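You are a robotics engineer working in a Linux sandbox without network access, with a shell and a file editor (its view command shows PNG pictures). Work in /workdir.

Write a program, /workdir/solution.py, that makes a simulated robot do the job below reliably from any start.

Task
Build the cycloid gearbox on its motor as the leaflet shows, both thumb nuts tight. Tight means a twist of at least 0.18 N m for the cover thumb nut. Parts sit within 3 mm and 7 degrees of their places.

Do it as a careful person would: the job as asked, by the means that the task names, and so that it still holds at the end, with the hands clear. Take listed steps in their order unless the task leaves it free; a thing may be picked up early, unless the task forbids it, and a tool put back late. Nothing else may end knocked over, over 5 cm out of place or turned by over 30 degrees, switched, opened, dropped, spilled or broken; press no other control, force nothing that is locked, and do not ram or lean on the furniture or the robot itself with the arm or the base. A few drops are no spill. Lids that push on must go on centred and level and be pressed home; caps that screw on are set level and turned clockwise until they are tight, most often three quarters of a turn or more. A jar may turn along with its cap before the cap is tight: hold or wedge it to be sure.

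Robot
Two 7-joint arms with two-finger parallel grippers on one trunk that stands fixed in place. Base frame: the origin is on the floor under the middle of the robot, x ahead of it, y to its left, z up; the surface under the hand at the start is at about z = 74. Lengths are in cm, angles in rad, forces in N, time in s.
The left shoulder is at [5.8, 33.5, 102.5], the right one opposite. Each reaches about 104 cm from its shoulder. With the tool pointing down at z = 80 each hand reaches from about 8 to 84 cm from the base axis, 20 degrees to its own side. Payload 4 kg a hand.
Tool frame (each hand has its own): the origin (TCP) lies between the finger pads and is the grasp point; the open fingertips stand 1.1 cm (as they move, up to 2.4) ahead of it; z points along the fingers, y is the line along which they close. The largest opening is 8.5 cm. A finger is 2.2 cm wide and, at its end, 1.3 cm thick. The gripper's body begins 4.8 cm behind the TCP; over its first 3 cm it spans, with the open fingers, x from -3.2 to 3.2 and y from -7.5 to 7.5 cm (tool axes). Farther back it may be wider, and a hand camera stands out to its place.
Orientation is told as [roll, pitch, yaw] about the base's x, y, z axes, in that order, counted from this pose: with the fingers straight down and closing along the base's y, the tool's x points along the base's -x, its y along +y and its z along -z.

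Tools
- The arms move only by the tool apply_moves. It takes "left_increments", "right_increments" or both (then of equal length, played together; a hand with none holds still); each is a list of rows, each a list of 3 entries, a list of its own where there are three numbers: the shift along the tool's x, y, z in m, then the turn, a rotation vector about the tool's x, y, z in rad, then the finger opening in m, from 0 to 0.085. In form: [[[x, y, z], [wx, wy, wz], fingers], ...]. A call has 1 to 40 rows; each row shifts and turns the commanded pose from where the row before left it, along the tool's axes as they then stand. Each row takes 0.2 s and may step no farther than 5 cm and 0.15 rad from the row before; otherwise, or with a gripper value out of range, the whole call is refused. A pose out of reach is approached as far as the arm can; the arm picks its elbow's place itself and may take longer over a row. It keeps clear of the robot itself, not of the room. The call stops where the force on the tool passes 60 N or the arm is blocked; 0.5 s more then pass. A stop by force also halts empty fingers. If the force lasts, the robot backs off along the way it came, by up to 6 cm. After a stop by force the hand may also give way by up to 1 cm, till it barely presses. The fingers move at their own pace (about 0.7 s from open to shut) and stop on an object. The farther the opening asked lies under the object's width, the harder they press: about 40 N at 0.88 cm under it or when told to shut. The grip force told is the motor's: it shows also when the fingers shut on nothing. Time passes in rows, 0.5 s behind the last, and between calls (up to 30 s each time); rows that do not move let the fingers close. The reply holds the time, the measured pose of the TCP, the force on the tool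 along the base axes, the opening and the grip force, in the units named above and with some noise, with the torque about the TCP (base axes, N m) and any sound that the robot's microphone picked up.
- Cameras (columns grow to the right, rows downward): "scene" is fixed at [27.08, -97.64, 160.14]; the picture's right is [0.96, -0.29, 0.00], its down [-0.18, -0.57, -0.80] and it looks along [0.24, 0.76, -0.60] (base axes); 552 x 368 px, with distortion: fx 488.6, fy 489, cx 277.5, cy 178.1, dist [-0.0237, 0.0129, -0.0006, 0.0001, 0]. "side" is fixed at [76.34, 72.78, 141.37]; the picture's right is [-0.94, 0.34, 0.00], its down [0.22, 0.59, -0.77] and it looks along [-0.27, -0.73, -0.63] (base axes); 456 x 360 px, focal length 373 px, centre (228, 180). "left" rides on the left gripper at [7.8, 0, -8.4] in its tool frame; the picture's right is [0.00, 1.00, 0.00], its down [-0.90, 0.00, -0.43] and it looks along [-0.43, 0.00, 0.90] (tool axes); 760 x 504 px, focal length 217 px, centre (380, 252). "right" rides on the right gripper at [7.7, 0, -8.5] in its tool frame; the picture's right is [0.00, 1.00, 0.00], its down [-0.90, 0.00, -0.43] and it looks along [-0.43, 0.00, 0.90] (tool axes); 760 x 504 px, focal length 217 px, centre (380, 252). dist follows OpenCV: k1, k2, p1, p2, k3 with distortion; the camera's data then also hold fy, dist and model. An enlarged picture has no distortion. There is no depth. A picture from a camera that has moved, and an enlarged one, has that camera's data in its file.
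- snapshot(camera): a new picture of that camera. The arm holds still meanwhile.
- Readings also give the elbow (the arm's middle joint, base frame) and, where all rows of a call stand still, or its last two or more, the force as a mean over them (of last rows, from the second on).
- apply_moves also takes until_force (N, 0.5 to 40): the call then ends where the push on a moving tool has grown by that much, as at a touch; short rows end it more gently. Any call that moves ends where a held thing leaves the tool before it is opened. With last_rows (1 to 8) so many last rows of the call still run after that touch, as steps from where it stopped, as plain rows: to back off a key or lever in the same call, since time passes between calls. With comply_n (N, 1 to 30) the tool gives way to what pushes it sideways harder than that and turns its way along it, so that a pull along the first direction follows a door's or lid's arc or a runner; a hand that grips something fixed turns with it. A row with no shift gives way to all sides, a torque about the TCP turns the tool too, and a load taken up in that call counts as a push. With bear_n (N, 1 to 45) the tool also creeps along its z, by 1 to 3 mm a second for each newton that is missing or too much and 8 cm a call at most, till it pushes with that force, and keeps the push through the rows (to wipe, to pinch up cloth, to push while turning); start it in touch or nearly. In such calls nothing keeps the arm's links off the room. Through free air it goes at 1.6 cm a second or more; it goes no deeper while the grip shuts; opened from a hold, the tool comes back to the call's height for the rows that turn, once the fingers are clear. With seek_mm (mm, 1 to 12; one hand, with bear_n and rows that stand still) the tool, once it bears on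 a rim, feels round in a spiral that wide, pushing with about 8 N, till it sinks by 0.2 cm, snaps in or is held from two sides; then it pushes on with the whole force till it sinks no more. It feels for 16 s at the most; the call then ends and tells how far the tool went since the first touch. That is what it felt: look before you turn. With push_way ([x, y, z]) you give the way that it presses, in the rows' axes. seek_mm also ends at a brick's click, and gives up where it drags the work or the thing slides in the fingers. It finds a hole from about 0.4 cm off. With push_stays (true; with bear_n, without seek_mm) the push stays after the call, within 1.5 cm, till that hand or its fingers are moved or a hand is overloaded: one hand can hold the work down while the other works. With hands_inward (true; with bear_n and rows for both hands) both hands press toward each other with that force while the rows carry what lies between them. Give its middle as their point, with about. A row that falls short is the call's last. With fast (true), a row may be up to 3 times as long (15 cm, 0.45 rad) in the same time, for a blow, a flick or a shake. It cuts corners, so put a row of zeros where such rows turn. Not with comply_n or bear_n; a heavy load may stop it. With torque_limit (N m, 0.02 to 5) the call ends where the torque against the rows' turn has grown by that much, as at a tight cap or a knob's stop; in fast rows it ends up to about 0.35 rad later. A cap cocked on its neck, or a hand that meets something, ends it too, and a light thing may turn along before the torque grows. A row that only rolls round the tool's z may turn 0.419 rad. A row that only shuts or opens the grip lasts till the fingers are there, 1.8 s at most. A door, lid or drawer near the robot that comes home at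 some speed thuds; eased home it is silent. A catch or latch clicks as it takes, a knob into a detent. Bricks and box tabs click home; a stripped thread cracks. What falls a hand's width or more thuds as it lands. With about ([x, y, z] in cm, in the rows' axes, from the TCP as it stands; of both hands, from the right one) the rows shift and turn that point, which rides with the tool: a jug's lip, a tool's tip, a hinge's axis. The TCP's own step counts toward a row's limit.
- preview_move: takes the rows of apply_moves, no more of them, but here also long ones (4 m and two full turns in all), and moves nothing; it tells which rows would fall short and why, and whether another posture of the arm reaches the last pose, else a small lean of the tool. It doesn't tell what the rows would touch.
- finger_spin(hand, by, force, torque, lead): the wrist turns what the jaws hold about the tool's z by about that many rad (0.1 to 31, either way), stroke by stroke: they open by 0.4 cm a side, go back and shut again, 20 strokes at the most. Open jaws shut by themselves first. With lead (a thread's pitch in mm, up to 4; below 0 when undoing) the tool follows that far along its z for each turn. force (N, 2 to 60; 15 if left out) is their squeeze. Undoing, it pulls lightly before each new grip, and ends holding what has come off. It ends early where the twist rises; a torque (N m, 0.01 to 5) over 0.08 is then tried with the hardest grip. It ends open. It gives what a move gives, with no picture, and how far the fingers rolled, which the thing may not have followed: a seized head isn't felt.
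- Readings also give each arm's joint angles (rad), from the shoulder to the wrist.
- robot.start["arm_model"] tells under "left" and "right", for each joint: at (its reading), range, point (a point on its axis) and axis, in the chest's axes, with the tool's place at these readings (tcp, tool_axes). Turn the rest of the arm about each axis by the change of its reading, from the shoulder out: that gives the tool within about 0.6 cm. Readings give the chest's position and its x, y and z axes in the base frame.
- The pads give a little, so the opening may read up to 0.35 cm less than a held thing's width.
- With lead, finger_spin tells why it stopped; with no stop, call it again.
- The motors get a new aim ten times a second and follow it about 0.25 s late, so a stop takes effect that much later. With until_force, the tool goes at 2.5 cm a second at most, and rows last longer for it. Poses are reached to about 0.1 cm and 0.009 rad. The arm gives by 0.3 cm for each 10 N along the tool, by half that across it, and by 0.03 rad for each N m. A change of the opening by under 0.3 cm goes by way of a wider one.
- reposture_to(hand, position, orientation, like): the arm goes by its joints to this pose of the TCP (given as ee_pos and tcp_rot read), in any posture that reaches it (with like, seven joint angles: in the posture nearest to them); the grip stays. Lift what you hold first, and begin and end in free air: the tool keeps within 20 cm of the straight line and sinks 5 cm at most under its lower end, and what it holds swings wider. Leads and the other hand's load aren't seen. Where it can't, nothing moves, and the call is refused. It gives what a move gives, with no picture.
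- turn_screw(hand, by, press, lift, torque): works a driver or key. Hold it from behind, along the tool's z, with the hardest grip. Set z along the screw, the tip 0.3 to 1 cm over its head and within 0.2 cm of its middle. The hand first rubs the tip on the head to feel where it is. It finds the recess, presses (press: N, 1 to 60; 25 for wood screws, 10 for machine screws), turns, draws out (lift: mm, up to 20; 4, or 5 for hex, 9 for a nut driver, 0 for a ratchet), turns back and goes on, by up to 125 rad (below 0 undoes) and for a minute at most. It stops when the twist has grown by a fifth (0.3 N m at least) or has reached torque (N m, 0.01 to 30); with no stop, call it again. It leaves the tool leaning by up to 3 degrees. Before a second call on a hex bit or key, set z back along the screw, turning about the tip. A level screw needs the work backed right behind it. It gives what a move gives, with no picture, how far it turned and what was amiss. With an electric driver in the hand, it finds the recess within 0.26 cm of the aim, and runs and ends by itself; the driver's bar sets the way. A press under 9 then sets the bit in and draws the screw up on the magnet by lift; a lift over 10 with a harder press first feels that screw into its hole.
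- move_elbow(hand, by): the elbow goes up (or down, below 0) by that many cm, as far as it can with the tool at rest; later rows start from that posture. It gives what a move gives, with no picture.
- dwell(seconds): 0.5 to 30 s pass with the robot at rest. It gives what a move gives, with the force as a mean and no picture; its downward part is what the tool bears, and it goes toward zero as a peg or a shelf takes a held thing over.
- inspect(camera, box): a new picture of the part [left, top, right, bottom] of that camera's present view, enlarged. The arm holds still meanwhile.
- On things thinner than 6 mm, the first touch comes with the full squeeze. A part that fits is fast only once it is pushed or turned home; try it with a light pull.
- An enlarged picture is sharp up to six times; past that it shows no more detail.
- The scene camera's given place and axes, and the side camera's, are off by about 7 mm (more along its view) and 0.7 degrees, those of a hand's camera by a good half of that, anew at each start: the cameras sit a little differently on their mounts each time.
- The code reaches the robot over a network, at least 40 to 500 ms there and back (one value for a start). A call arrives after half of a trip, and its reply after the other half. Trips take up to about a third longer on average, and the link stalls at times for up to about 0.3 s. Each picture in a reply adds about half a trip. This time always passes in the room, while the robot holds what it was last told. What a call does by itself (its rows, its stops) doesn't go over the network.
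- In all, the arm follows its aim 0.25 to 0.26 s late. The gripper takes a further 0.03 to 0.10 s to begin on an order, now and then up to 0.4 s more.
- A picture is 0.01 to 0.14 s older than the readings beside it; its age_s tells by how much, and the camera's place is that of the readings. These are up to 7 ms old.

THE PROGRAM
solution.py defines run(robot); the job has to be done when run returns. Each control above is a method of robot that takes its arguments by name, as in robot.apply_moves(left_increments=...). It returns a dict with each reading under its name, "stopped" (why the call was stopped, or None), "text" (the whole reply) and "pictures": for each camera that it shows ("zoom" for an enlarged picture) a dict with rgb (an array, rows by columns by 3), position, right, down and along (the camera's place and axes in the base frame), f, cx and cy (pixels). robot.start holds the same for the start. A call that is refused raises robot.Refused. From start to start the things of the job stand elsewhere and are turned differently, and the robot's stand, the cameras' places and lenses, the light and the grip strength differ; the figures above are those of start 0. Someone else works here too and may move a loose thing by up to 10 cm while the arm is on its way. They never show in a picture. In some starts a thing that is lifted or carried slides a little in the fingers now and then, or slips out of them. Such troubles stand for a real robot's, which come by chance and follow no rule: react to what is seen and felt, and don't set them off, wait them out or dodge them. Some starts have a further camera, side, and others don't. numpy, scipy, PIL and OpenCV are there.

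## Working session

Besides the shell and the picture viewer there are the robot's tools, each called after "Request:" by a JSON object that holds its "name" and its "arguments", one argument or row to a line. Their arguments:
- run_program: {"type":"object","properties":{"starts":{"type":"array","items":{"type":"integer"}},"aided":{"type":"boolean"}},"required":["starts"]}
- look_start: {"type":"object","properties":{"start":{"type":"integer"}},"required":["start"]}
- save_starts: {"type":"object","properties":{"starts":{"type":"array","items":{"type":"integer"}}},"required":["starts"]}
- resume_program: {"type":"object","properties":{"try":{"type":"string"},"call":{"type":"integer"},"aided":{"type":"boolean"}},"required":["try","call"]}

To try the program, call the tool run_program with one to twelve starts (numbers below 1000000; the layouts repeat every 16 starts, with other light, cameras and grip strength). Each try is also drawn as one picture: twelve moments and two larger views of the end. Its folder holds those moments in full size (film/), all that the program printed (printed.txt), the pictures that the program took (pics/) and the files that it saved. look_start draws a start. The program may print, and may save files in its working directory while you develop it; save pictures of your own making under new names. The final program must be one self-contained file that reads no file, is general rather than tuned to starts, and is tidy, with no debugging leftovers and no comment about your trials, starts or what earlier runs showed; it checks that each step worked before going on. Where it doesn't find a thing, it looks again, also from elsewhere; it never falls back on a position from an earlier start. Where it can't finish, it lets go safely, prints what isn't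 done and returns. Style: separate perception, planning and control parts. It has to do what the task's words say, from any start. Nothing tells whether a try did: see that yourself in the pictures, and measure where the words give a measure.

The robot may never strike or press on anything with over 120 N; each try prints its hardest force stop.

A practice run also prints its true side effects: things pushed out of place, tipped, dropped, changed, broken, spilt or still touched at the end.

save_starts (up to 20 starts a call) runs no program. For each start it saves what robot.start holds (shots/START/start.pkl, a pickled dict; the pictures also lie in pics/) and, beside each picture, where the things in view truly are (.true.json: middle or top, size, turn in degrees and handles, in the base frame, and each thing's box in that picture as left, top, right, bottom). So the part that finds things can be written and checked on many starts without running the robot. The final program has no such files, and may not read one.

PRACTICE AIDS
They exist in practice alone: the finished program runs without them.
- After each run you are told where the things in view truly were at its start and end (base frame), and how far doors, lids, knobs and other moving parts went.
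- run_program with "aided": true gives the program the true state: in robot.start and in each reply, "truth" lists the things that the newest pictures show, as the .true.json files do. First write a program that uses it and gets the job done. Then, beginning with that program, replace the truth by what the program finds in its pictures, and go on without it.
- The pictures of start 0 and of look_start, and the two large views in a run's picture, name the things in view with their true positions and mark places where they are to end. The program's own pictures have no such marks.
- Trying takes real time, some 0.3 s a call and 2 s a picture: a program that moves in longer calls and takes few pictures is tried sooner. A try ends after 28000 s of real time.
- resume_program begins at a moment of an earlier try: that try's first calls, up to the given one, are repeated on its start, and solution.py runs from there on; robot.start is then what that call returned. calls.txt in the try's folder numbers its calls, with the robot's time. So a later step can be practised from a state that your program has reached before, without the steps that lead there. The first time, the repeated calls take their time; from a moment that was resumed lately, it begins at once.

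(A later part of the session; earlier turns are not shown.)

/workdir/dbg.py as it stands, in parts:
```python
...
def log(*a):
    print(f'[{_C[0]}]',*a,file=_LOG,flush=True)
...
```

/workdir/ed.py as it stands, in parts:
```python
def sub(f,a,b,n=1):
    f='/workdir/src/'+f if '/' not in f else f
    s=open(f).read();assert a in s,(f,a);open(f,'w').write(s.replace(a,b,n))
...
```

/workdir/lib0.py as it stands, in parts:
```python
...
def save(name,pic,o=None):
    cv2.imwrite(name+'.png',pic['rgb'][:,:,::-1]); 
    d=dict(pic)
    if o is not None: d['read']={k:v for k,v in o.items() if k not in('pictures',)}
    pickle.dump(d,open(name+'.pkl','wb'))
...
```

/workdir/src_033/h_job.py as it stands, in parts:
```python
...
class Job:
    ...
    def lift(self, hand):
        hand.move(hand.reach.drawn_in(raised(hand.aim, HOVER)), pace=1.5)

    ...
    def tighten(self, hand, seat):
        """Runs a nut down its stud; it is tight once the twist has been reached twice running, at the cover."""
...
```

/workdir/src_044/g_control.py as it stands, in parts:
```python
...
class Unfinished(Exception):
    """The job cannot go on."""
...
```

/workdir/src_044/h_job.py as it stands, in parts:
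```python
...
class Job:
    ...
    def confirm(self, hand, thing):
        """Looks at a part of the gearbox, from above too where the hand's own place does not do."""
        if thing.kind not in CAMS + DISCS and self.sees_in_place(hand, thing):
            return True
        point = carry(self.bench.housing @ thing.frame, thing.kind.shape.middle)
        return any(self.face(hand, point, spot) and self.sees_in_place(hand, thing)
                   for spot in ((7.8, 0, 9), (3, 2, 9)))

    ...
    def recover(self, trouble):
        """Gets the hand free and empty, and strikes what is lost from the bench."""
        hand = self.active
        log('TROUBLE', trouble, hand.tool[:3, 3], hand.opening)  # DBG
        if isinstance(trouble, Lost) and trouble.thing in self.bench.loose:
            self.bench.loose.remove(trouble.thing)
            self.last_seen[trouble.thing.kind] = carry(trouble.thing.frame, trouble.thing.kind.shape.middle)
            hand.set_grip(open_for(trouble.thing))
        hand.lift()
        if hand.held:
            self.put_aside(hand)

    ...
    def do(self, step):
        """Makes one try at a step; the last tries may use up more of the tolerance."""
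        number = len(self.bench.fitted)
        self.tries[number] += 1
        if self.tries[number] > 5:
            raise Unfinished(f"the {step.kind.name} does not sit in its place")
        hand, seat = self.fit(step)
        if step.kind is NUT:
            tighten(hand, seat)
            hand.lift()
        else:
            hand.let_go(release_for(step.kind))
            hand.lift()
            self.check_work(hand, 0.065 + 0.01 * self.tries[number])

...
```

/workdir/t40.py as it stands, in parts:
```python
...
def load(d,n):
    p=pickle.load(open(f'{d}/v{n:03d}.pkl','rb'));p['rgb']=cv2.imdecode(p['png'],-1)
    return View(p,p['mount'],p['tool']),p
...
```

View /workdir/runs/044_start88/film.png

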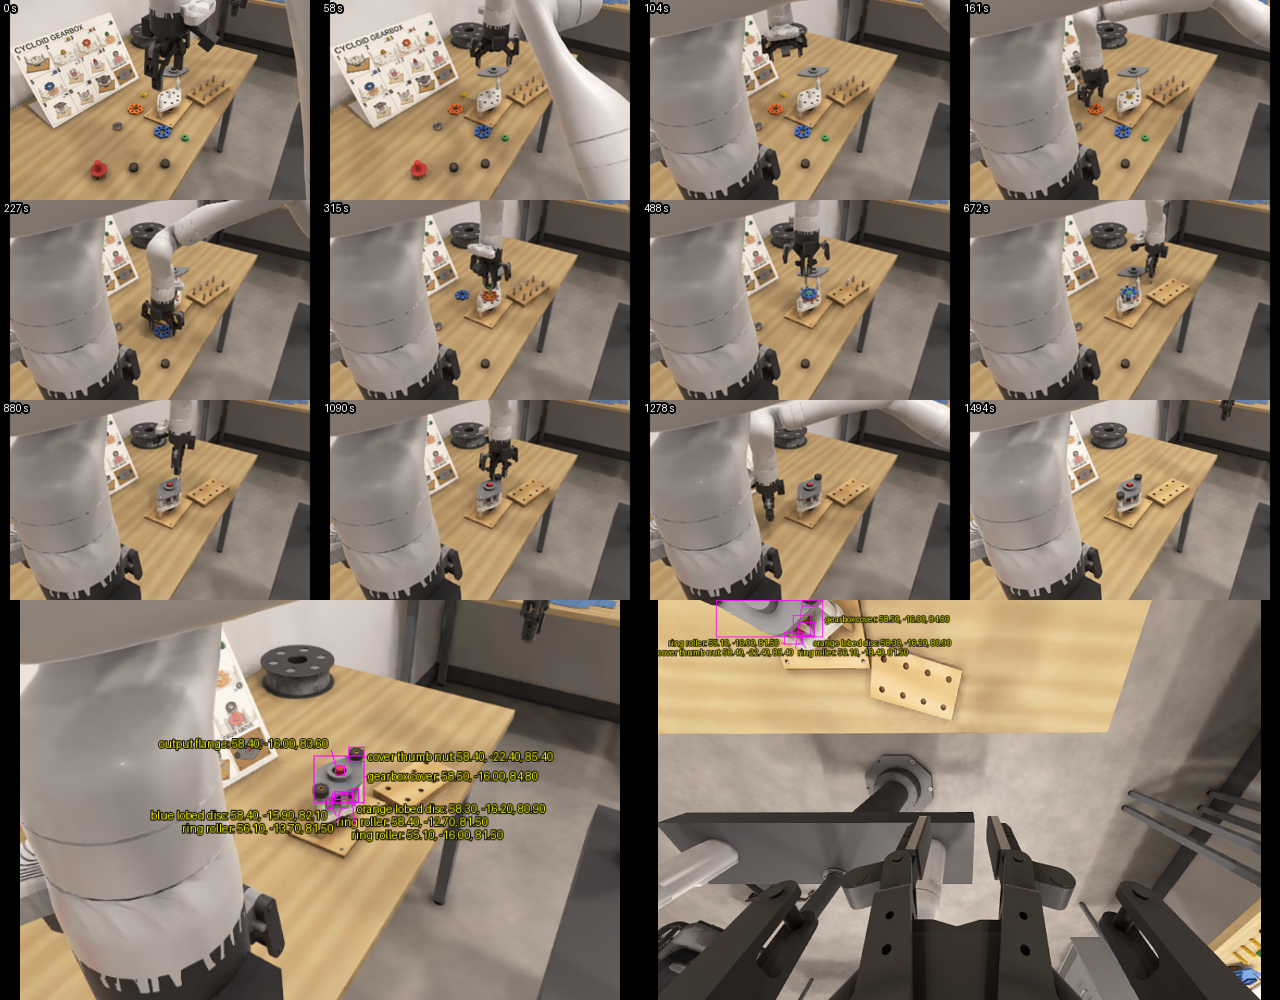

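```bash
cd /workdir; python3 - <<'E'
from PIL import Image,ImageDraw
import glob
ims=[]
for s in range(88,100):
    f=sorted(glob.glob(f'runs/044_start{s}/film/11_*.png'))[0];im=Image.open(f).convert('RGB');print(s,im.size)
    w,h=im.size;im=im.crop((int(w*.25),int(h*.2),int(w*.8),int(h*.8))).resize((420,306),Image.LANCZOS);ImageDraw.Draw(im).text((4,4),str(s),fill='yellow');ims.append(im)
m=Image.new('RGB',(420*4,306*3))
for k,im in enumerate(ims): m.paste(im,(420*(k%4),306*(k//4)))
m.save('m.png')
E
for s in $(seq 88 99); do echo $s $(grep -c finger_spin runs/044_start$s/calls.txt) $(grep -c inspect runs/044_start$s/calls.txt) $(grep -c reposture runs/044_start$s/calls.txt); done
```

```text
88 (640, 400)
89 (640, 400)
90 (640, 400)
91 (640, 400)
92 (640, 400)
93 (640, 400)
94 (640, 400)
95 (640, 400)
96 (640, 400)
97 (640, 400)
98 (640, 400)
99 (640, 400)
88 8 100 2
89 8 81 2
90 8 89 2
91 8 76 2
92 8 80 2
93 8 91 2
94 8 79 2
95 8 78 2
96 8 89 2
97 8 93 2
98 8 78 2
99 8 78 2
```

View /workdir/m.png

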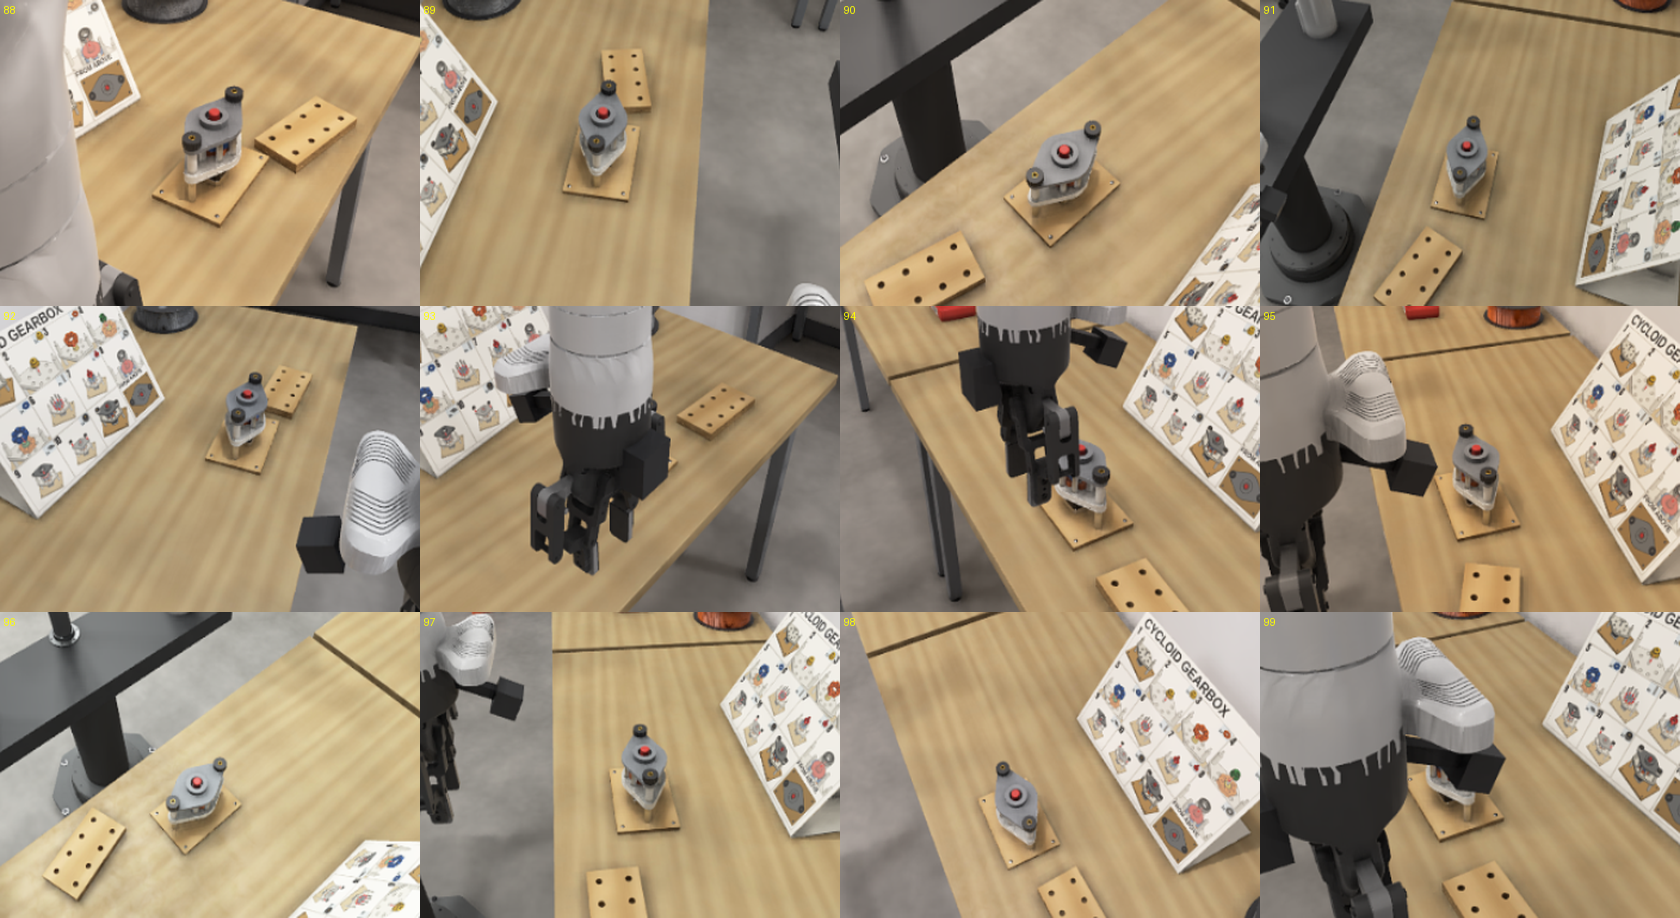

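```bash
cd /workdir; cat runs/044_start88/pics/623_zoom.json | head -c 600; echo; python3 - <<'E'
from PIL import Image,ImageDraw
import glob,json
ims=[]
for s in (93,94,99):
    im=Image.open(f'runs/044_start{s}/film.png').convert('RGB');ims.append(im.crop((0,400,1280,1000)).resize((960,450)))
m=Image.new('RGB',(960,450*3))
for k,im in enumerate(ims): m.paste(im,(0,450*k))
m.save('m.png')
for s in range(88,100):
    J=[(int(f.split('/')[-1][:3]),json.load(open(f))) for f in sorted(glob.glob(f'runs/044_start{s}/pics/*_zoom.json'))]
    print(s,len(J),[(k,n,[round(x) for x in j['position']]) for k,(n,j) in enumerate(J) if j['position'][2]>110 and k>12])
E
```

```text
{"position": [64.93, -5.6, 98.05], "right": [0.5417, -0.8405, -0.0045], "down": [-0.7578, -0.4908, 0.4299], "along": [-0.3636, -0.2294, -0.9029], "f": 1304.1, "cx": 389.9, "cy": 18.1, "age_s": 0.034}
88 100 [(67, 388, [51, -30, 115]), (89, 552, [58, 4, 116]), (94, 589, [66, 0, 115])]
89 81 []
90 89 [(49, 300, [62, -27, 115])]
91 76 []
92 80 []
93 91 [(45, 243, [65, -20, 115]), (49, 268, [73, -22, 116])]
94 79 []
95 78 []
96 89 [(47, 240, [60, -19, 115]), (79, 449, [54, 15, 115])]
97 93 [(26, 89, [71, 15, 116]), (69, 400, [66, 22, 115]), (73, 423, [56, 10, 115])]
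98 78 []
99 78 []
```

View /workdir/m.png

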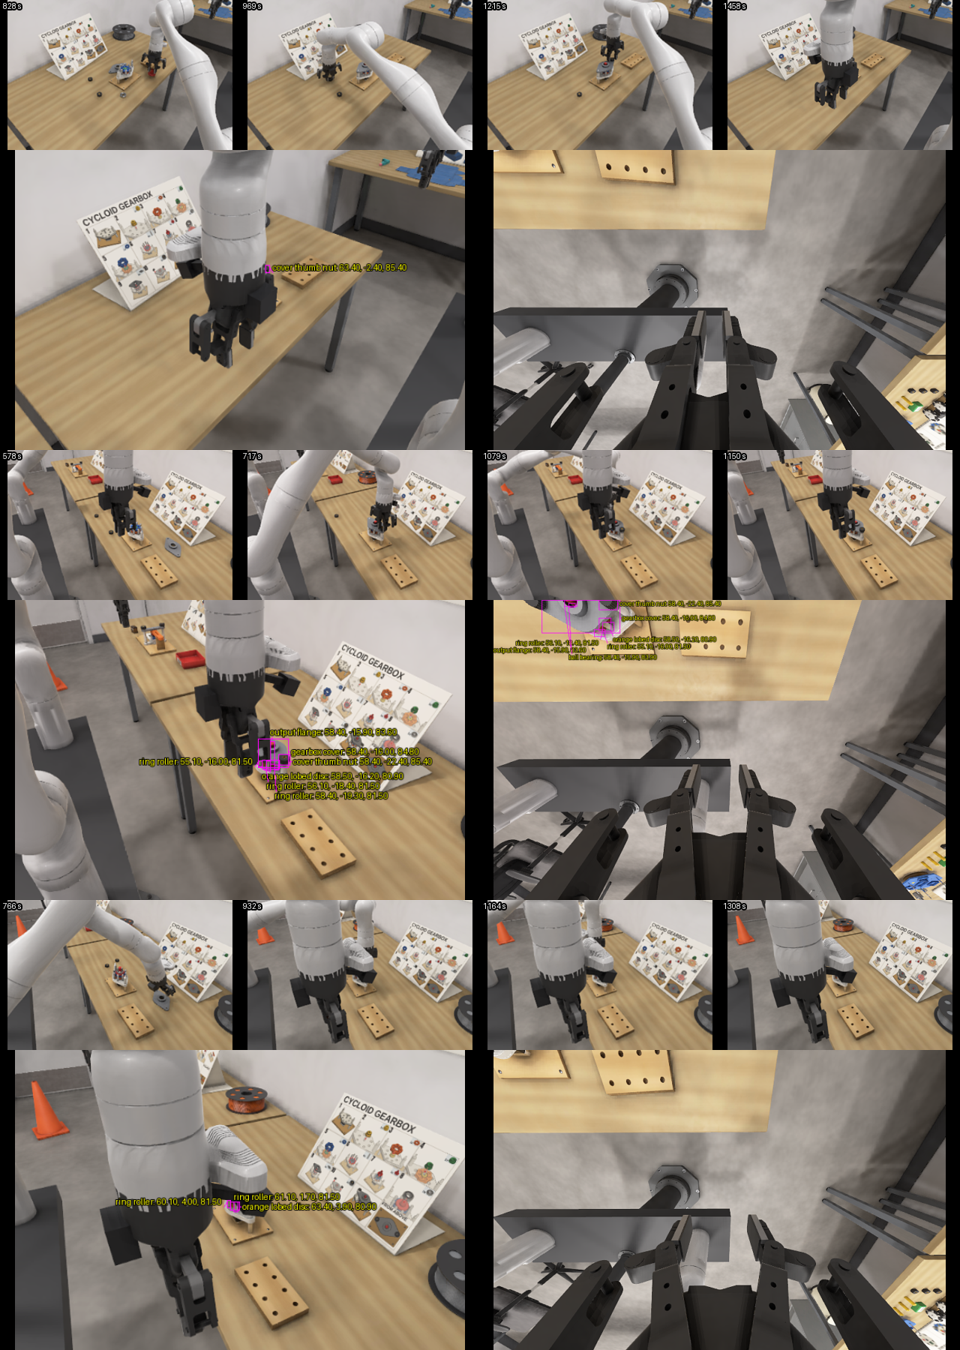

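```bash
cd /workdir; python3 - <<'E'
from ed import sub
h='src/h_job.py'
sub(h,'''        hand = self.active
        log('TROUBLE', trouble, hand.tool[:3, 3], hand.opening)  # DBG
''','''        hand = self.active
        print(f"Trying again: {trouble}.")
        log('TROUBLE', trouble, hand.tool[:3, 3], hand.opening)  # DBG
''')
sub(h,'''            tighten(hand, seat)
            hand.lift()
''','''            tighten(hand, seat)
            hand.lift()
            if not self.confirm(hand, self.bench.fitted[-1]):
                print("A thumb nut has come tight, but the pictures do not show it plainly in its place.")
''')
sub(h,'''        if self.tries[number] > 5:
            raise Unfinished(f"the {step.kind.name} does not sit in its place")
''','''        if self.tries[number] > 5:
            raise Unfinished(f"the {step.kind.name} does not sit in its place")
        if self.tries[number] > 1:
            print(f"Fitting the {step.kind.name} again.")
''')
E
./mk.sh; grep -h "TROUBLE" runs/03[4569]*/log.txt runs/040*/log.txt | sed -E 's/^\[[0-9]+\] TROUBLE //; s/ \[.*//' | sort | uniq -c | sort -rn
```

```text
     13 the roller has slipped out of the fingers
      7 the bearing has slipped out of the fingers
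      6 the roller has slid in the fingers
      5 the orange disc has slid in the fingers
      4 the orange disc is not where it was
      4 the blue disc has slid in the fingers
      3 the green cam has slipped out of the fingers
      3 the green cam cannot be taken as it lies
      3 the flange has slipped out of the fingers
      3 the flange does not go in
      3 the flange cannot be taken as it lies
      3 the cover is not where it was
      3 the bearing cannot be taken as it lies
      3 something is in the way of the cover
      3 no free way for the left hand
      2 the yellow cam is not where it was
      2 the roller does not go in
      2 the green cam did not come between the fingers
      2 the flange is not where it was
      2 the cover does not go in
      2 the blue disc does not go in
      2 the bearing did not come between the fingers
      1 the yellow cam does not go in
      1 the thumb nut is not where it was
      1 the thumb nut has slid in the fingers
      1 the roller may have rolled
      1 the roller is not where it was
      1 the orange disc has slipped out of the fingers
      1 the green cam has slid in the fingers
      1 the flange could not be reached: the fingers met something
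      1 the cover has slipped out of the fingers
      1 the cover did not come between the fingers
      1 the blue disc is not where it was
      1 the blue disc has slipped out of the fingers
      1 the bearing is not where it was
      1 the bearing has slid in the fingers
      1 the bearing could not be reached: the fingers met something
```

Request:
{"name": "run_program", "arguments": {
  "starts": [100,101,102,103,104,105,106,107,108,109,110,111]
}}

```text
start 100: the program ran to its end; ended at 1229 s after 434 calls; force stops 0; side effects: none; picture: runs/045_start100/film.png
truly, at the start (base frame, cm): yellow cam middle [73.2, -4.5, 74.6], turned 26.0 degrees; orange lobed disc middle [51.5, -14.8, 74.5], turned -118.0 degrees; green cam middle [69.9, -22.8, 74.6], turned -50.0 degrees; blue lobed disc middle [61.1, 18.8, 74.5], turned 134.0 degrees; ring roller middle [51.5, -23.6, 76.9], turned -89.0 degrees; ring roller middle [51.5, -27.8, 76.9], turned -89.0 degrees; ring roller middle [51.6, -32.0, 76.9], turned -89.0 degrees; ring roller middle [51.7, -36.2, 76.9], turned -89.0 degrees; ring roller middle [56.5, -23.6, 76.9], turned -89.0 degrees; ring roller middle [56.5, -27.8, 76.9], turned -89.0 degrees; ring roller middle [56.6, -32.0, 76.9], turned -89.0 degrees; ring roller middle [56.7, -36.2, 76.9], turned -89.0 degrees; output flange middle [63.7, 3.5, 76.9], turned -47.0 degrees; ball bearing middle [54.8, -0.5, 74.5], turned 8.0 degrees; gearbox cover middle [79.2, -35.3, 74.9], turned 18.0 degrees; cover thumb nut middle [74.0, 27.0, 74.7], turned -35.0 degrees
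truly, at the end (base frame, cm): yellow cam middle [63.4, -11.2, 80.8], turned -91.0 degrees; orange lobed disc middle [63.4, -11.0, 80.9], turned -89.0 degrees; green cam middle [63.4, -10.8, 82.1], turned -88.0 degrees; blue lobed disc middle [63.4, -10.7, 82.1], turned 115.0 degrees; ring roller middle [65.7, -8.7, 81.5], turned -59.0 degrees; ring roller middle [63.4, -7.7, 81.5], turned 166.0 degrees; ring roller middle [61.1, -8.6, 81.5], turned -104.0 degrees; ring roller middle [60.1, -11.0, 81.5], turned 4.0 degrees; ring roller middle [66.7, -11.0, 81.5], turned -104.0 degrees; ring roller middle [65.7, -13.3, 81.5], turned -104.0 degrees; ring roller middle [63.4, -14.3, 81.5], turned -89.0 degrees; ring roller middle [61.0, -13.3, 81.5], turned -81.0 degrees; output flange middle [63.4, -11.0, 83.6], turned -90.0 degrees; ball bearing middle [63.4, -11.0, 83.9], turned -63.0 degrees; gearbox cover middle [63.4, -11.0, 84.8], turned 90.0 degrees; cover thumb nut middle [63.4, -4.6, 85.4], turned -98.0 degrees
Trying again: the thumb nut has slipped out of the fingers.
The gearbox is built and both thumb nuts are tight.

start 101: the program ran to its end; ended at 1262 s after 439 calls; force stops 0; side effects: none; picture: runs/045_start101/film.png
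truly, at the start (base frame, cm): yellow cam middle [79.6, 24.3, 74.6], turned -90.0 degrees; orange lobed disc middle [55.3, 16.1, 74.5], turned 106.0 degrees; green cam middle [76.8, 13.6, 74.6], turned 143.0 degrees; blue lobed disc middle [67.2, 14.6, 74.5], turned -59.0 degrees; ring roller middle [61.1, -30.2, 76.9], turned -94.0 degrees; ring roller middle [60.8, -34.4, 76.9], turned -94.0 degrees; ring roller middle [60.5, -38.6, 76.9], turned -94.0 degrees; ring roller middle [60.2, -42.8, 76.9], turned -94.0 degrees; ring roller middle [66.1, -30.6, 76.9], turned -94.0 degrees; ring roller middle [65.8, -34.8, 76.9], turned -94.0 degrees; ring roller middle [65.5, -39.0, 76.9], turned -94.0 degrees; ring roller middle [65.2, -43.1, 76.9], turned -94.0 degrees; output flange middle [58.5, 0.8, 76.9], turned 49.0 degrees; ball bearing middle [71.6, 22.4, 74.5], turned 19.0 degrees; gearbox cover middle [76.6, -8.9, 74.9], turned 67.0 degrees; cover thumb nut middle [73.5, 5.7, 74.7], turned -43.0 degrees
truly, at the end (base frame, cm): yellow cam middle [63.4, -11.2, 80.8], turned -92.0 degrees; orange lobed disc middle [63.4, -11.3, 80.9], turned 115.0 degrees; green cam middle [63.4, -10.8, 82.1], turned -90.0 degrees; blue lobed disc middle [63.4, -10.9, 82.1], turned -90.0 degrees; ring roller middle [65.8, -8.7, 81.5], turned -64.0 degrees; ring roller middle [63.4, -7.7, 81.5], turned 160.0 degrees; ring roller middle [63.4, -14.3, 81.5], turned -87.0 degrees; ring roller middle [61.1, -13.4, 81.5], turned -87.0 degrees; ring roller middle [66.7, -11.0, 81.5], turned -109.0 degrees; ring roller middle [65.7, -13.3, 81.5], turned -110.0 degrees; ring roller middle [61.1, -8.7, 81.5], turned -109.0 degrees; ring roller middle [60.1, -11.0, 81.5], turned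 -12.0 degrees; output flange middle [63.4, -11.0, 83.6], turned 115.0 degrees; ball bearing middle [63.4, -11.0, 83.9], turned -5.0 degrees; gearbox cover middle [63.4, -11.0, 84.8], turned 89.0 degrees; cover thumb nut middle [63.4, -17.4, 85.4], turned -151.0 degrees
The gearbox is built and both thumb nuts are tight.

start 102: the program ran to its end; ended at 1219 s after 415 calls; force stops 0; side effects: none; picture: runs/045_start102/film.png
truly, at the start (base frame, cm): yellow cam middle [49.3, -6.2, 74.6], turned -84.0 degrees; orange lobed disc middle [67.4, 24.2, 74.5], turned 110.0 degrees; green cam middle [75.1, -9.8, 74.6], turned 122.0 degrees; blue lobed disc middle [56.2, 28.8, 74.5], turned -137.0 degrees; ring roller middle [50.6, -22.4, 76.9], turned -55.0 degrees; ring roller middle [53.0, -25.9, 76.9], turned -55.0 degrees; ring roller middle [55.5, -29.3, 76.9], turned -55.0 degrees; ring roller middle [57.9, -32.7, 76.9], turned -55.0 degrees; ring roller middle [54.7, -19.6, 76.9], turned -55.0 degrees; ring roller middle [57.1, -23.0, 76.9], turned -55.0 degrees; ring roller middle [59.6, -26.4, 76.9], turned -55.0 degrees; ring roller middle [62.0, -29.8, 76.9], turned -55.0 degrees; output flange middle [55.3, 10.6, 76.9], turned -40.0 degrees; ball bearing middle [73.8, 13.3, 74.5], turned 140.0 degrees; gearbox cover middle [74.4, -28.6, 74.9], turned -122.0 degrees; cover thumb nut middle [81.3, -16.0, 74.7], turned -91.0 degrees
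truly, at the end (base frame, cm): yellow cam middle [63.4, -11.2, 80.8], turned -90.0 degrees; orange lobed disc middle [63.3, -11.3, 80.9], turned 64.0 degrees; green cam middle [63.4, -10.8, 82.1], turned -91.0 degrees; blue lobed disc middle [63.3, -10.8, 82.1], turned 167.0 degrees; ring roller middle [63.4, -7.7, 81.5], turned -100.0 degrees; ring roller middle [63.4, -14.3, 81.5], turned 5.0 degrees; ring roller middle [61.0, -13.3, 81.5], turned -32.0 degrees; ring roller middle [60.1, -11.0, 81.5], turned 13.0 degrees; ring roller middle [66.7, -11.0, 81.5], turned -18.0 degrees; ring roller middle [65.7, -8.7, 81.5], turned 35.0 degrees; ring roller middle [65.7, -13.3, 81.5], turned -2.0 degrees; ring roller middle [61.1, -8.6, 81.5], turned -40.0 degrees; output flange middle [63.5, -11.0, 83.6], turned -142.0 degrees; ball bearing middle [63.5, -11.0, 83.9], turned 118.0 degrees; gearbox cover middle [63.5, -11.0, 84.8], turned -90.0 degrees; cover thumb nut middle [63.4, -17.4, 85.4], turned -130.0 degrees
The gearbox is built and both thumb nuts are tight.

start 103: the program ran to its end; ended at 1355 s after 499 calls; force stops 0; side effects: none; picture: runs/045_start103/film.png
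truly, at the start (base frame, cm): yellow cam middle [57.9, 24.3, 74.6], turned 51.0 degrees; orange lobed disc middle [74.2, 23.8, 74.5], turned -164.0 degrees; green cam middle [66.1, -28.2, 74.6], turned 117.0 degrees; blue lobed disc middle [87.5, 10.4, 74.5], turned 170.0 degrees; ring roller middle [58.5, -39.3, 76.9], turned -63.0 degrees; ring roller middle [60.4, -43.0, 76.9], turned -63.0 degrees; ring roller middle [62.3, -46.8, 76.9], turned -63.0 degrees; ring roller middle [64.2, -50.5, 76.9], turned -63.0 degrees; ring roller middle [63.0, -37.0, 76.9], turned -63.0 degrees; ring roller middle [64.9, -40.8, 76.9], turned -63.0 degrees; ring roller middle [66.8, -44.5, 76.9], turned -63.0 degrees; ring roller middle [68.6, -48.3, 76.9], turned -63.0 degrees; output flange middle [54.7, -21.0, 76.9], turned -92.0 degrees; ball bearing middle [64.6, 14.8, 74.5], turned -2.0 degrees; gearbox cover middle [83.1, -6.6, 74.9], turned 118.0 degrees; cover thumb nut middle [66.3, 4.0, 74.7], turned -86.0 degrees
truly, at the end (base frame, cm): yellow cam middle [68.4, -16.2, 80.8], turned -89.0 degrees; orange lobed disc middle [68.4, -16.2, 80.9], turned 115.0 degrees; green cam middle [68.4, -15.8, 82.1], turned -90.0 degrees; blue lobed disc middle [68.3, -15.8, 82.1], turned 166.0 degrees; ring roller middle [70.7, -18.4, 81.5], turned -11.0 degrees; ring roller middle [68.4, -12.7, 81.5], turned -93.0 degrees; ring roller middle [66.1, -13.7, 81.5], turned -18.0 degrees; ring roller middle [65.1, -16.0, 81.5], turned 12.0 degrees; ring roller middle [71.7, -16.0, 81.5], turned -3.0 degrees; ring roller middle [70.7, -13.7, 81.5], turned -72.0 degrees; ring roller middle [68.4, -19.3, 81.5], turned 4.0 degrees; ring roller middle [66.1, -18.4, 81.5], turned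 -55.0 degrees; output flange middle [68.4, -16.0, 83.6], turned -90.0 degrees; ball bearing middle [68.4, -16.0, 83.9], turned -7.0 degrees; gearbox cover middle [68.4, -15.9, 84.8], turned 90.0 degrees; cover thumb nut middle [68.4, -22.4, 85.4], turned -108.0 degrees
The gearbox is built and both thumb nuts are tight.

start 104: the program ran to its end; ended at 1261 s after 426 calls; force stops 0; side effects: none; picture: runs/045_start104/film.png
truly, at the start (base frame, cm): yellow cam middle [71.4, -18.4, 74.6], turned -104.0 degrees; orange lobed disc middle [69.3, -9.3, 74.5], turned -42.0 degrees; green cam middle [46.5, -5.8, 74.6], turned 23.0 degrees; blue lobed disc middle [54.6, -4.4, 74.5], turned 56.0 degrees; ring roller middle [48.8, -26.5, 76.9], turned -105.0 degrees; ring roller middle [47.7, -30.5, 76.9], turned -105.0 degrees; ring roller middle [46.6, -34.6, 76.9], turned -105.0 degrees; ring roller middle [45.6, -38.7, 76.9], turned -105.0 degrees; ring roller middle [53.6, -27.8, 76.9], turned -105.0 degrees; ring roller middle [52.6, -31.8, 76.9], turned -105.0 degrees; ring roller middle [51.5, -35.9, 76.9], turned -105.0 degrees; ring roller middle [50.4, -39.9, 76.9], turned -105.0 degrees; output flange middle [62.0, 19.7, 76.9], turned 160.0 degrees; ball bearing middle [69.5, 1.4, 74.5], turned -1.0 degrees; gearbox cover middle [69.6, -39.9, 74.9], turned -132.0 degrees; cover thumb nut middle [46.8, 7.0, 74.7], turned 127.0 degrees
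truly, at the end (base frame, cm): yellow cam middle [58.4, -16.2, 80.8], turned -91.0 degrees; orange lobed disc middle [58.3, -16.2, 80.9], turned 13.0 degrees; green cam middle [58.4, -15.8, 82.1], turned -90.0 degrees; blue lobed disc middle [58.4, -15.9, 82.1], turned -141.0 degrees; ring roller middle [60.7, -13.7, 81.5], turned -51.0 degrees; ring roller middle [58.4, -12.7, 81.5], turned 174.0 degrees; ring roller middle [56.0, -13.7, 81.5], turned -104.0 degrees; ring roller middle [55.1, -16.0, 81.5], turned -37.0 degrees; ring roller middle [61.7, -16.0, 81.5], turned -111.0 degrees; ring roller middle [60.7, -18.4, 81.5], turned -106.0 degrees; ring roller middle [58.4, -19.3, 81.5], turned -98.0 degrees; ring roller middle [56.1, -18.4, 81.5], turned -97.0 degrees; output flange middle [58.4, -16.0, 83.6], turned 116.0 degrees; ball bearing middle [58.3, -16.0, 83.9], turned -43.0 degrees; gearbox cover middle [58.4, -16.0, 84.8], turned -91.0 degrees; cover thumb nut middle [58.4, -22.4, 85.4], turned 57.0 degrees
The gearbox is built and both thumb nuts are tight.

start 105: the program ran to its end; ended at 1413 s after 529 calls; force stops 0; side effects: none; picture: runs/045_start105/film.png
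truly, at the start (base frame, cm): yellow cam middle [71.6, -17.1, 74.6], turned -112.0 degrees; orange lobed disc middle [60.5, 13.7, 74.5], turned 94.0 degrees; green cam middle [80.4, -20.8, 74.6], turned -149.0 degrees; blue lobed disc middle [54.4, 0.8, 74.5], turned 40.0 degrees; ring roller middle [58.3, -26.0, 76.9], turned -77.0 degrees; ring roller middle [59.3, -30.1, 76.9], turned -77.0 degrees; ring roller middle [60.2, -34.1, 76.9], turned -77.0 degrees; ring roller middle [61.2, -38.2, 76.9], turned -77.0 degrees; ring roller middle [63.2, -24.8, 76.9], turned -77.0 degrees; ring roller middle [64.1, -28.9, 76.9], turned -77.0 degrees; ring roller middle [65.1, -33.0, 76.9], turned -77.0 degrees; ring roller middle [66.0, -37.1, 76.9], turned -77.0 degrees; output flange middle [71.1, -2.3, 76.9], turned 139.0 degrees; ball bearing middle [83.3, 19.6, 74.5], turned 81.0 degrees; gearbox cover middle [82.2, -35.1, 74.9], turned -96.0 degrees; cover thumb nut middle [83.8, -10.5, 74.7], turned -172.0 degrees
truly, at the end (base frame, cm): yellow cam middle [63.4, -11.2, 80.8], turned -90.0 degrees; orange lobed disc middle [63.5, -11.3, 80.9], turned 116.0 degrees; green cam middle [63.4, -10.8, 82.1], turned -90.0 degrees; blue lobed disc middle [63.5, -10.8, 82.1], turned 13.0 degrees; ring roller middle [65.7, -8.6, 81.5], turned -61.0 degrees; ring roller middle [63.4, -7.7, 81.5], turned -92.0 degrees; ring roller middle [61.0, -8.7, 81.5], turned -2.0 degrees; ring roller middle [60.1, -11.0, 81.5], turned -2.0 degrees; ring roller middle [66.7, -11.0, 81.5], turned -114.0 degrees; ring roller middle [65.7, -13.3, 81.5], turned -2.0 degrees; ring roller middle [63.4, -14.3, 81.5], turned 13.0 degrees; ring roller middle [61.1, -13.4, 81.5], turned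 -69.0 degrees; output flange middle [63.4, -11.0, 83.6], turned 116.0 degrees; ball bearing middle [63.4, -11.0, 83.9], turned 27.0 degrees; gearbox cover middle [63.4, -11.0, 84.8], turned -90.0 degrees; cover thumb nut middle [63.4, -17.4, 85.4], turned 145.0 degrees
The gearbox is built and both thumb nuts are tight.

start 106: the program ran to its end; ended at 1252 s after 413 calls; force stops 0; side effects: none; picture: runs/045_start106/film.png
truly, at the start (base frame, cm): yellow cam middle [61.4, 4.4, 74.6], turned 55.0 degrees; orange lobed disc middle [53.3, 25.5, 74.5], turned -165.0 degrees; green cam middle [75.0, -2.7, 74.6], turned -154.0 degrees; blue lobed disc middle [52.2, 7.7, 74.5], turned -9.0 degrees; ring roller middle [54.2, -26.5, 76.9], turned -103.0 degrees; ring roller middle [53.2, -30.6, 76.9], turned -103.0 degrees; ring roller middle [52.3, -34.7, 76.9], turned -103.0 degrees; ring roller middle [51.4, -38.8, 76.9], turned -103.0 degrees; ring roller middle [59.0, -27.6, 76.9], turned -103.0 degrees; ring roller middle [58.1, -31.7, 76.9], turned -103.0 degrees; ring roller middle [57.2, -35.8, 76.9], turned -103.0 degrees; ring roller middle [56.3, -39.9, 76.9], turned -103.0 degrees; output flange middle [48.4, -6.4, 76.9], turned 14.0 degrees; ball bearing middle [69.8, 14.6, 74.5], turned 39.0 degrees; gearbox cover middle [71.4, -24.8, 74.9], turned 92.0 degrees; cover thumb nut middle [62.0, 36.3, 74.7], turned 4.0 degrees
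truly, at the end (base frame, cm): yellow cam middle [58.4, -6.2, 80.8], turned -89.0 degrees; orange lobed disc middle [58.5, -6.2, 80.9], turned 167.0 degrees; green cam middle [58.4, -5.8, 82.1], turned -91.0 degrees; blue lobed disc middle [58.5, -5.9, 82.1], turned -38.0 degrees; ring roller middle [60.7, -3.6, 81.5], turned -103.0 degrees; ring roller middle [58.4, -2.7, 81.5], turned -20.0 degrees; ring roller middle [56.1, -3.7, 81.5], turned -103.0 degrees; ring roller middle [55.1, -6.0, 81.5], turned -65.0 degrees; ring roller middle [61.7, -6.0, 81.5], turned -65.0 degrees; ring roller middle [60.8, -8.4, 81.5], turned -110.0 degrees; ring roller middle [58.4, -9.3, 81.5], turned -87.0 degrees; ring roller middle [56.1, -8.4, 81.5], turned -133.0 degrees; output flange middle [58.4, -6.0, 83.6], turned 65.0 degrees; ball bearing middle [58.4, -6.0, 83.9], turned -20.0 degrees; gearbox cover middle [58.3, -6.0, 84.8], turned 90.0 degrees; cover thumb nut middle [58.4, 0.4, 85.4], turned -81.0 degrees
The gearbox is built and both thumb nuts are tight.

start 107: the program ran to its end; ended at 1567 s after 530 calls; force stops 0; side effects: none; picture: runs/045_start107/film.png
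truly, at the start (base frame, cm): yellow cam middle [46.7, 13.4, 74.6], turned 124.0 degrees; orange lobed disc middle [53.7, 14.9, 74.5], turned -179.0 degrees; green cam middle [45.3, -11.8, 74.6], turned -168.0 degrees; blue lobed disc middle [58.9, 29.6, 74.5], turned -157.0 degrees; ring roller middle [54.1, -22.2, 76.9], turned -111.0 degrees; ring roller middle [52.6, -26.1, 76.9], turned -111.0 degrees; ring roller middle [51.1, -30.0, 76.9], turned -111.0 degrees; ring roller middle [49.6, -33.9, 76.9], turned -111.0 degrees; ring roller middle [58.8, -24.0, 76.9], turned -111.0 degrees; ring roller middle [57.3, -27.9, 76.9], turned -111.0 degrees; ring roller middle [55.8, -31.8, 76.9], turned -111.0 degrees; ring roller middle [54.2, -35.7, 76.9], turned -111.0 degrees; output flange middle [67.7, 10.3, 76.9], turned -62.0 degrees; ball bearing middle [68.3, -5.1, 74.5], turned -25.0 degrees; gearbox cover middle [71.2, -32.6, 74.9], turned 122.0 degrees; cover thumb nut middle [76.8, 2.3, 74.7], turned 79.0 degrees
truly, at the end (base frame, cm): yellow cam middle [58.4, -6.2, 80.8], turned -90.0 degrees; orange lobed disc middle [58.5, -6.2, 80.9], turned 167.0 degrees; green cam middle [58.4, -5.8, 82.1], turned -90.0 degrees; blue lobed disc middle [58.3, -5.8, 82.1], turned 168.0 degrees; ring roller middle [60.7, -3.6, 81.5], turned -111.0 degrees; ring roller middle [58.4, -2.7, 81.5], turned -29.0 degrees; ring roller middle [56.0, -3.6, 81.5], turned -112.0 degrees; ring roller middle [55.1, -6.0, 81.5], turned -82.0 degrees; ring roller middle [61.7, -6.0, 81.5], turned -66.0 degrees; ring roller middle [60.7, -8.3, 81.5], turned -119.0 degrees; ring roller middle [58.4, -9.3, 81.5], turned -96.0 degrees; ring roller middle [56.1, -8.3, 81.5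], turned -157.0 degrees; output flange middle [58.4, -6.0, 83.6], turned -39.0 degrees; ball bearing middle [58.4, -6.0, 83.9], turned 54.0 degrees; gearbox cover middle [58.3, -6.0, 84.8], turned 90.0 degrees; cover thumb nut middle [58.4, -12.4, 85.4], turned -16.0 degrees
Trying again: the green cam has slid in the fingers.
Trying again: the blue disc has slid in the fingers.
Fitting the green cam again.
Trying again: the green cam has slipped out of the fingers.
Fitting the blue disc again.
The gearbox is built and both thumb nuts are tight.

start 108: the program ran to its end; ended at 1493 s after 502 calls; force stops 0; side effects: none; picture: runs/045_start108/film.png
truly, at the start (base frame, cm): yellow cam middle [64.4, -4.5, 74.6], turned -44.0 degrees; orange lobed disc middle [52.9, -18.1, 74.5], turned -127.0 degrees; green cam middle [56.6, -0.1, 74.6], turned -33.0 degrees; blue lobed disc middle [64.9, 19.2, 74.5], turned -121.0 degrees; ring roller middle [56.9, -29.4, 76.9], turned -96.0 degrees; ring roller middle [56.5, -33.5, 76.9], turned -96.0 degrees; ring roller middle [56.0, -37.7, 76.9], turned -96.0 degrees; ring roller middle [55.6, -41.9, 76.9], turned -96.0 degrees; ring roller middle [61.9, -29.9, 76.9], turned -96.0 degrees; ring roller middle [61.4, -34.0, 76.9], turned -96.0 degrees; ring roller middle [61.0, -38.2, 76.9], turned -96.0 degrees; ring roller middle [60.6, -42.4, 76.9], turned -96.0 degrees; output flange middle [73.6, 16.5, 76.9], turned -108.0 degrees; ball bearing middle [68.8, 2.6, 74.5], turned 88.0 degrees; gearbox cover middle [74.6, -35.1, 74.9], turned -157.0 degrees; cover thumb nut middle [63.1, 30.5, 74.7], turned 92.0 degrees
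truly, at the end (base frame, cm): yellow cam middle [63.4, -16.2, 80.8], turned -90.0 degrees; orange lobed disc middle [63.5, -16.3, 80.9], turned 115.0 degrees; green cam middle [63.4, -15.8, 82.1], turned -92.0 degrees; blue lobed disc middle [63.4, -15.9, 82.1], turned -142.0 degrees; ring roller middle [65.8, -13.7, 81.5], turned -66.0 degrees; ring roller middle [63.4, -12.7, 81.5], turned 159.0 degrees; ring roller middle [61.1, -13.7, 81.5], turned -118.0 degrees; ring roller middle [60.1, -16.0, 81.5], turned -4.0 degrees; ring roller middle [66.7, -16.0, 81.5], turned -119.0 degrees; ring roller middle [65.8, -18.4, 81.5], turned -111.0 degrees; ring roller middle [63.4, -19.3, 81.5], turned -96.0 degrees; ring roller middle [61.1, -18.4, 81.5], turned -68.0 degrees; output flange middle [63.4, -16.0, 83.6], turned -91.0 degrees; ball bearing middle [63.5, -16.0, 83.9], turned 88.0 degrees; gearbox cover middle [63.5, -16.1, 84.8], turned -90.0 degrees; cover thumb nut middle [63.4, -9.6, 85.4], turned 29.0 degrees
Trying again: the orange disc does not go in.
Trying again: the blue disc has slipped out of the fingers.
Trying again: the flange has slipped out of the fingers.
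Trying again: the thumb nut is not where it was.
The gearbox is built and both thumb nuts are tight.

start 109: the program ran to its end; ended at 1434 s after 495 calls; force stops 0; side effects: none; picture: runs/045_start109/film.png
truly, at the start (base frame, cm): yellow cam middle [53.6, -0.6, 74.6], turned 165.0 degrees; orange lobed disc middle [62.1, 33.3, 74.5], turned -56.0 degrees; green cam middle [75.6, 46.8, 74.6], turned -24.0 degrees; blue lobed disc middle [67.8, 48.0, 74.5], turned 103.0 degrees; ring roller middle [58.1, -16.9, 76.9], turned -93.0 degrees; ring roller middle [57.9, -21.1, 76.9], turned -93.0 degrees; ring roller middle [57.7, -25.3, 76.9], turned -93.0 degrees; ring roller middle [57.5, -29.5, 76.9], turned -93.0 degrees; ring roller middle [63.1, -17.2, 76.9], turned -93.0 degrees; ring roller middle [62.9, -21.4, 76.9], turned -93.0 degrees; ring roller middle [62.7, -25.6, 76.9], turned -93.0 degrees; ring roller middle [62.5, -29.8, 76.9], turned -93.0 degrees; output flange middle [54.0, 45.1, 76.9], turned 110.0 degrees; ball bearing middle [55.4, 15.6, 74.5], turned 93.0 degrees; gearbox cover middle [74.0, -1.3, 74.9], turned 82.0 degrees; cover thumb nut middle [79.1, 18.6, 74.7], turned -29.0 degrees
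truly, at the end (base frame, cm): yellow cam middle [63.4, 3.8, 80.8], turned -91.0 degrees; orange lobed disc middle [63.4, 3.9, 80.9], turned -91.0 degrees; green cam middle [63.4, 4.2, 82.1], turned -91.0 degrees; blue lobed disc middle [63.5, 4.3, 82.1], turned 64.0 degrees; ring roller middle [66.7, 4.0, 81.5], turned -70.0 degrees; ring roller middle [65.7, 1.6, 81.5], turned 135.0 degrees; ring roller middle [61.0, 6.3, 81.5], turned -100.0 degrees; ring roller middle [60.1, 4.0, 81.5], turned -64.0 degrees; ring roller middle [65.7, 6.3, 81.5], turned -110.0 degrees; ring roller middle [63.4, 7.3, 81.5], turned -138.0 degrees; ring roller middle [63.4, 0.7, 81.5], turned -93.0 degrees; ring roller middle [61.1, 1.6, 81.5], turned -145.0 degrees; output flange middle [63.4, 4.1, 83.6], turned -38.0 degrees; ball bearing middle [63.4, 4.0, 83.9], turned 177.0 degrees; gearbox cover middle [63.4, 4.0, 84.8], turned 90.0 degrees; cover thumb nut middle [63.4, -2.4, 85.4], turned -82.0 degrees
Trying again: the roller has slipped out of the fingers.
Trying again: the roller may have rolled.
Trying again: the roller does not go in.
Trying again: the bearing has slipped out of the fingers.
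The gearbox is built and both thumb nuts are tight.

start 110: the program ran to its end; ended at 1158 s after 404 calls; force stops 0; side effects: none; picture: runs/045_start110/film.png
truly, at the start (base frame, cm): yellow cam middle [72.1, 18.3, 74.6], turned -180.0 degrees; orange lobed disc middle [75.1, -6.1, 74.5], turned 131.0 degrees; green cam middle [47.3, -17.6, 74.6], turned -138.0 degrees; blue lobed disc middle [47.1, 3.0, 74.5], turned 118.0 degrees; ring roller middle [53.9, -34.2, 76.9], turned -92.0 degrees; ring roller middle [53.7, -38.4, 76.9], turned -92.0 degrees; ring roller middle [53.6, -42.6, 76.9], turned -92.0 degrees; ring roller middle [53.4, -46.8, 76.9], turned -92.0 degrees; ring roller middle [58.9, -34.5, 76.9], turned -92.0 degrees; ring roller middle [58.7, -38.6, 76.9], turned -92.0 degrees; ring roller middle [58.6, -42.8, 76.9], turned -92.0 degrees; ring roller middle [58.4, -47.0, 76.9], turned -92.0 degrees; output flange middle [61.1, 17.4, 76.9], turned -35.0 degrees; ball bearing middle [62.7, 2.6, 74.5], turned -121.0 degrees; gearbox cover middle [73.1, -31.2, 74.9], turned 74.0 degrees; cover thumb nut middle [48.7, -4.8, 74.7], turned 0.0 degrees
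truly, at the end (base frame, cm): yellow cam middle [58.4, -16.2, 80.8], turned -91.0 degrees; orange lobed disc middle [58.5, -16.2, 80.9], turned 168.0 degrees; green cam middle [58.4, -15.8, 82.1], turned -90.0 degrees; blue lobed disc middle [58.4, -15.7, 82.1], turned 116.0 degrees; ring roller middle [60.7, -13.7, 81.5], turned -70.0 degrees; ring roller middle [58.4, -12.7, 81.5], turned 162.0 degrees; ring roller middle [56.1, -13.6, 81.5], turned -25.0 degrees; ring roller middle [56.0, -18.4, 81.5], turned -69.0 degrees; ring roller middle [61.7, -16.0, 81.5], turned -115.0 degrees; ring roller middle [60.7, -18.3, 81.5], turned -107.0 degrees; ring roller middle [58.4, -19.3, 81.5], turned -92.0 degrees; ring roller middle [55.1, -16.0, 81.5], turned -17.0 degrees; output flange middle [58.4, -16.0, 83.6], turned -141.0 degrees; ball bearing middle [58.5, -16.0, 83.9], turned -115.0 degrees; gearbox cover middle [58.5, -16.0, 84.8], turned 90.0 degrees; cover thumb nut middle [58.4, -22.4, 85.4], turned -44.0 degrees
The gearbox is built and both thumb nuts are tight.

start 111: the program ran to its end; ended at 1319 s after 451 calls; force stops 0; side effects: none; picture: runs/045_start111/film.png
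truly, at the start (base frame, cm): yellow cam middle [66.9, 27.0, 74.6], turned -92.0 degrees; orange lobed disc middle [75.4, 30.7, 74.5], turned 54.0 degrees; green cam middle [80.6, 20.2, 74.6], turned -73.0 degrees; blue lobed disc middle [53.4, 13.5, 74.5], turned -7.0 degrees; ring roller middle [58.1, -18.3, 76.9], turned -113.0 degrees; ring roller middle [56.4, -22.1, 76.9], turned -113.0 degrees; ring roller middle [54.8, -26.0, 76.9], turned -113.0 degrees; ring roller middle [53.1, -29.9, 76.9], turned -113.0 degrees; ring roller middle [62.7, -20.2, 76.9], turned -113.0 degrees; ring roller middle [61.0, -24.1, 76.9], turned -113.0 degrees; ring roller middle [59.4, -28.0, 76.9], turned -113.0 degrees; ring roller middle [57.7, -31.8, 76.9], turned -113.0 degrees; output flange middle [66.0, 47.3, 76.9], turned -63.0 degrees; ball bearing middle [73.6, 8.6, 74.5], turned -45.0 degrees; gearbox cover middle [75.4, -15.8, 74.9], turned -70.0 degrees; cover thumb nut middle [76.1, -2.2, 74.7], turned 82.0 degrees
truly, at the end (base frame, cm): yellow cam middle [63.4, -1.2, 80.8], turned -90.0 degrees; orange lobed disc middle [63.3, -1.2, 80.9], turned 13.0 degrees; green cam middle [63.4, -0.8, 82.1], turned -92.0 degrees; blue lobed disc middle [63.5, -0.9, 82.1], turned -38.0 degrees; ring roller middle [65.7, 1.3, 81.5], turned -113.0 degrees; ring roller middle [63.4, 2.3, 81.5], turned -105.0 degrees; ring roller middle [61.1, 1.3, 81.5], turned -106.0 degrees; ring roller middle [60.1, -1.0, 81.5], turned -98.0 degrees; ring roller middle [66.7, -1.0, 81.5], turned -60.0 degrees; ring roller middle [65.7, -3.3, 81.5], turned -105.0 degrees; ring roller middle [63.4, -4.3, 81.5], turned -91.0 degrees; ring roller middle [61.1, -3.4, 81.5], turned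 -159.0 degrees; output flange middle [63.4, -1.0, 83.6], turned -38.0 degrees; ball bearing middle [63.4, -1.0, 83.9], turned -54.0 degrees; gearbox cover middle [63.4, -0.9, 84.8], turned -90.0 degrees; cover thumb nut middle [63.4, -7.4, 85.4], turned 28.0 degrees
Trying again: the roller has slid in the fingers.
The gearbox is built and both thumb nuts are tight.
```

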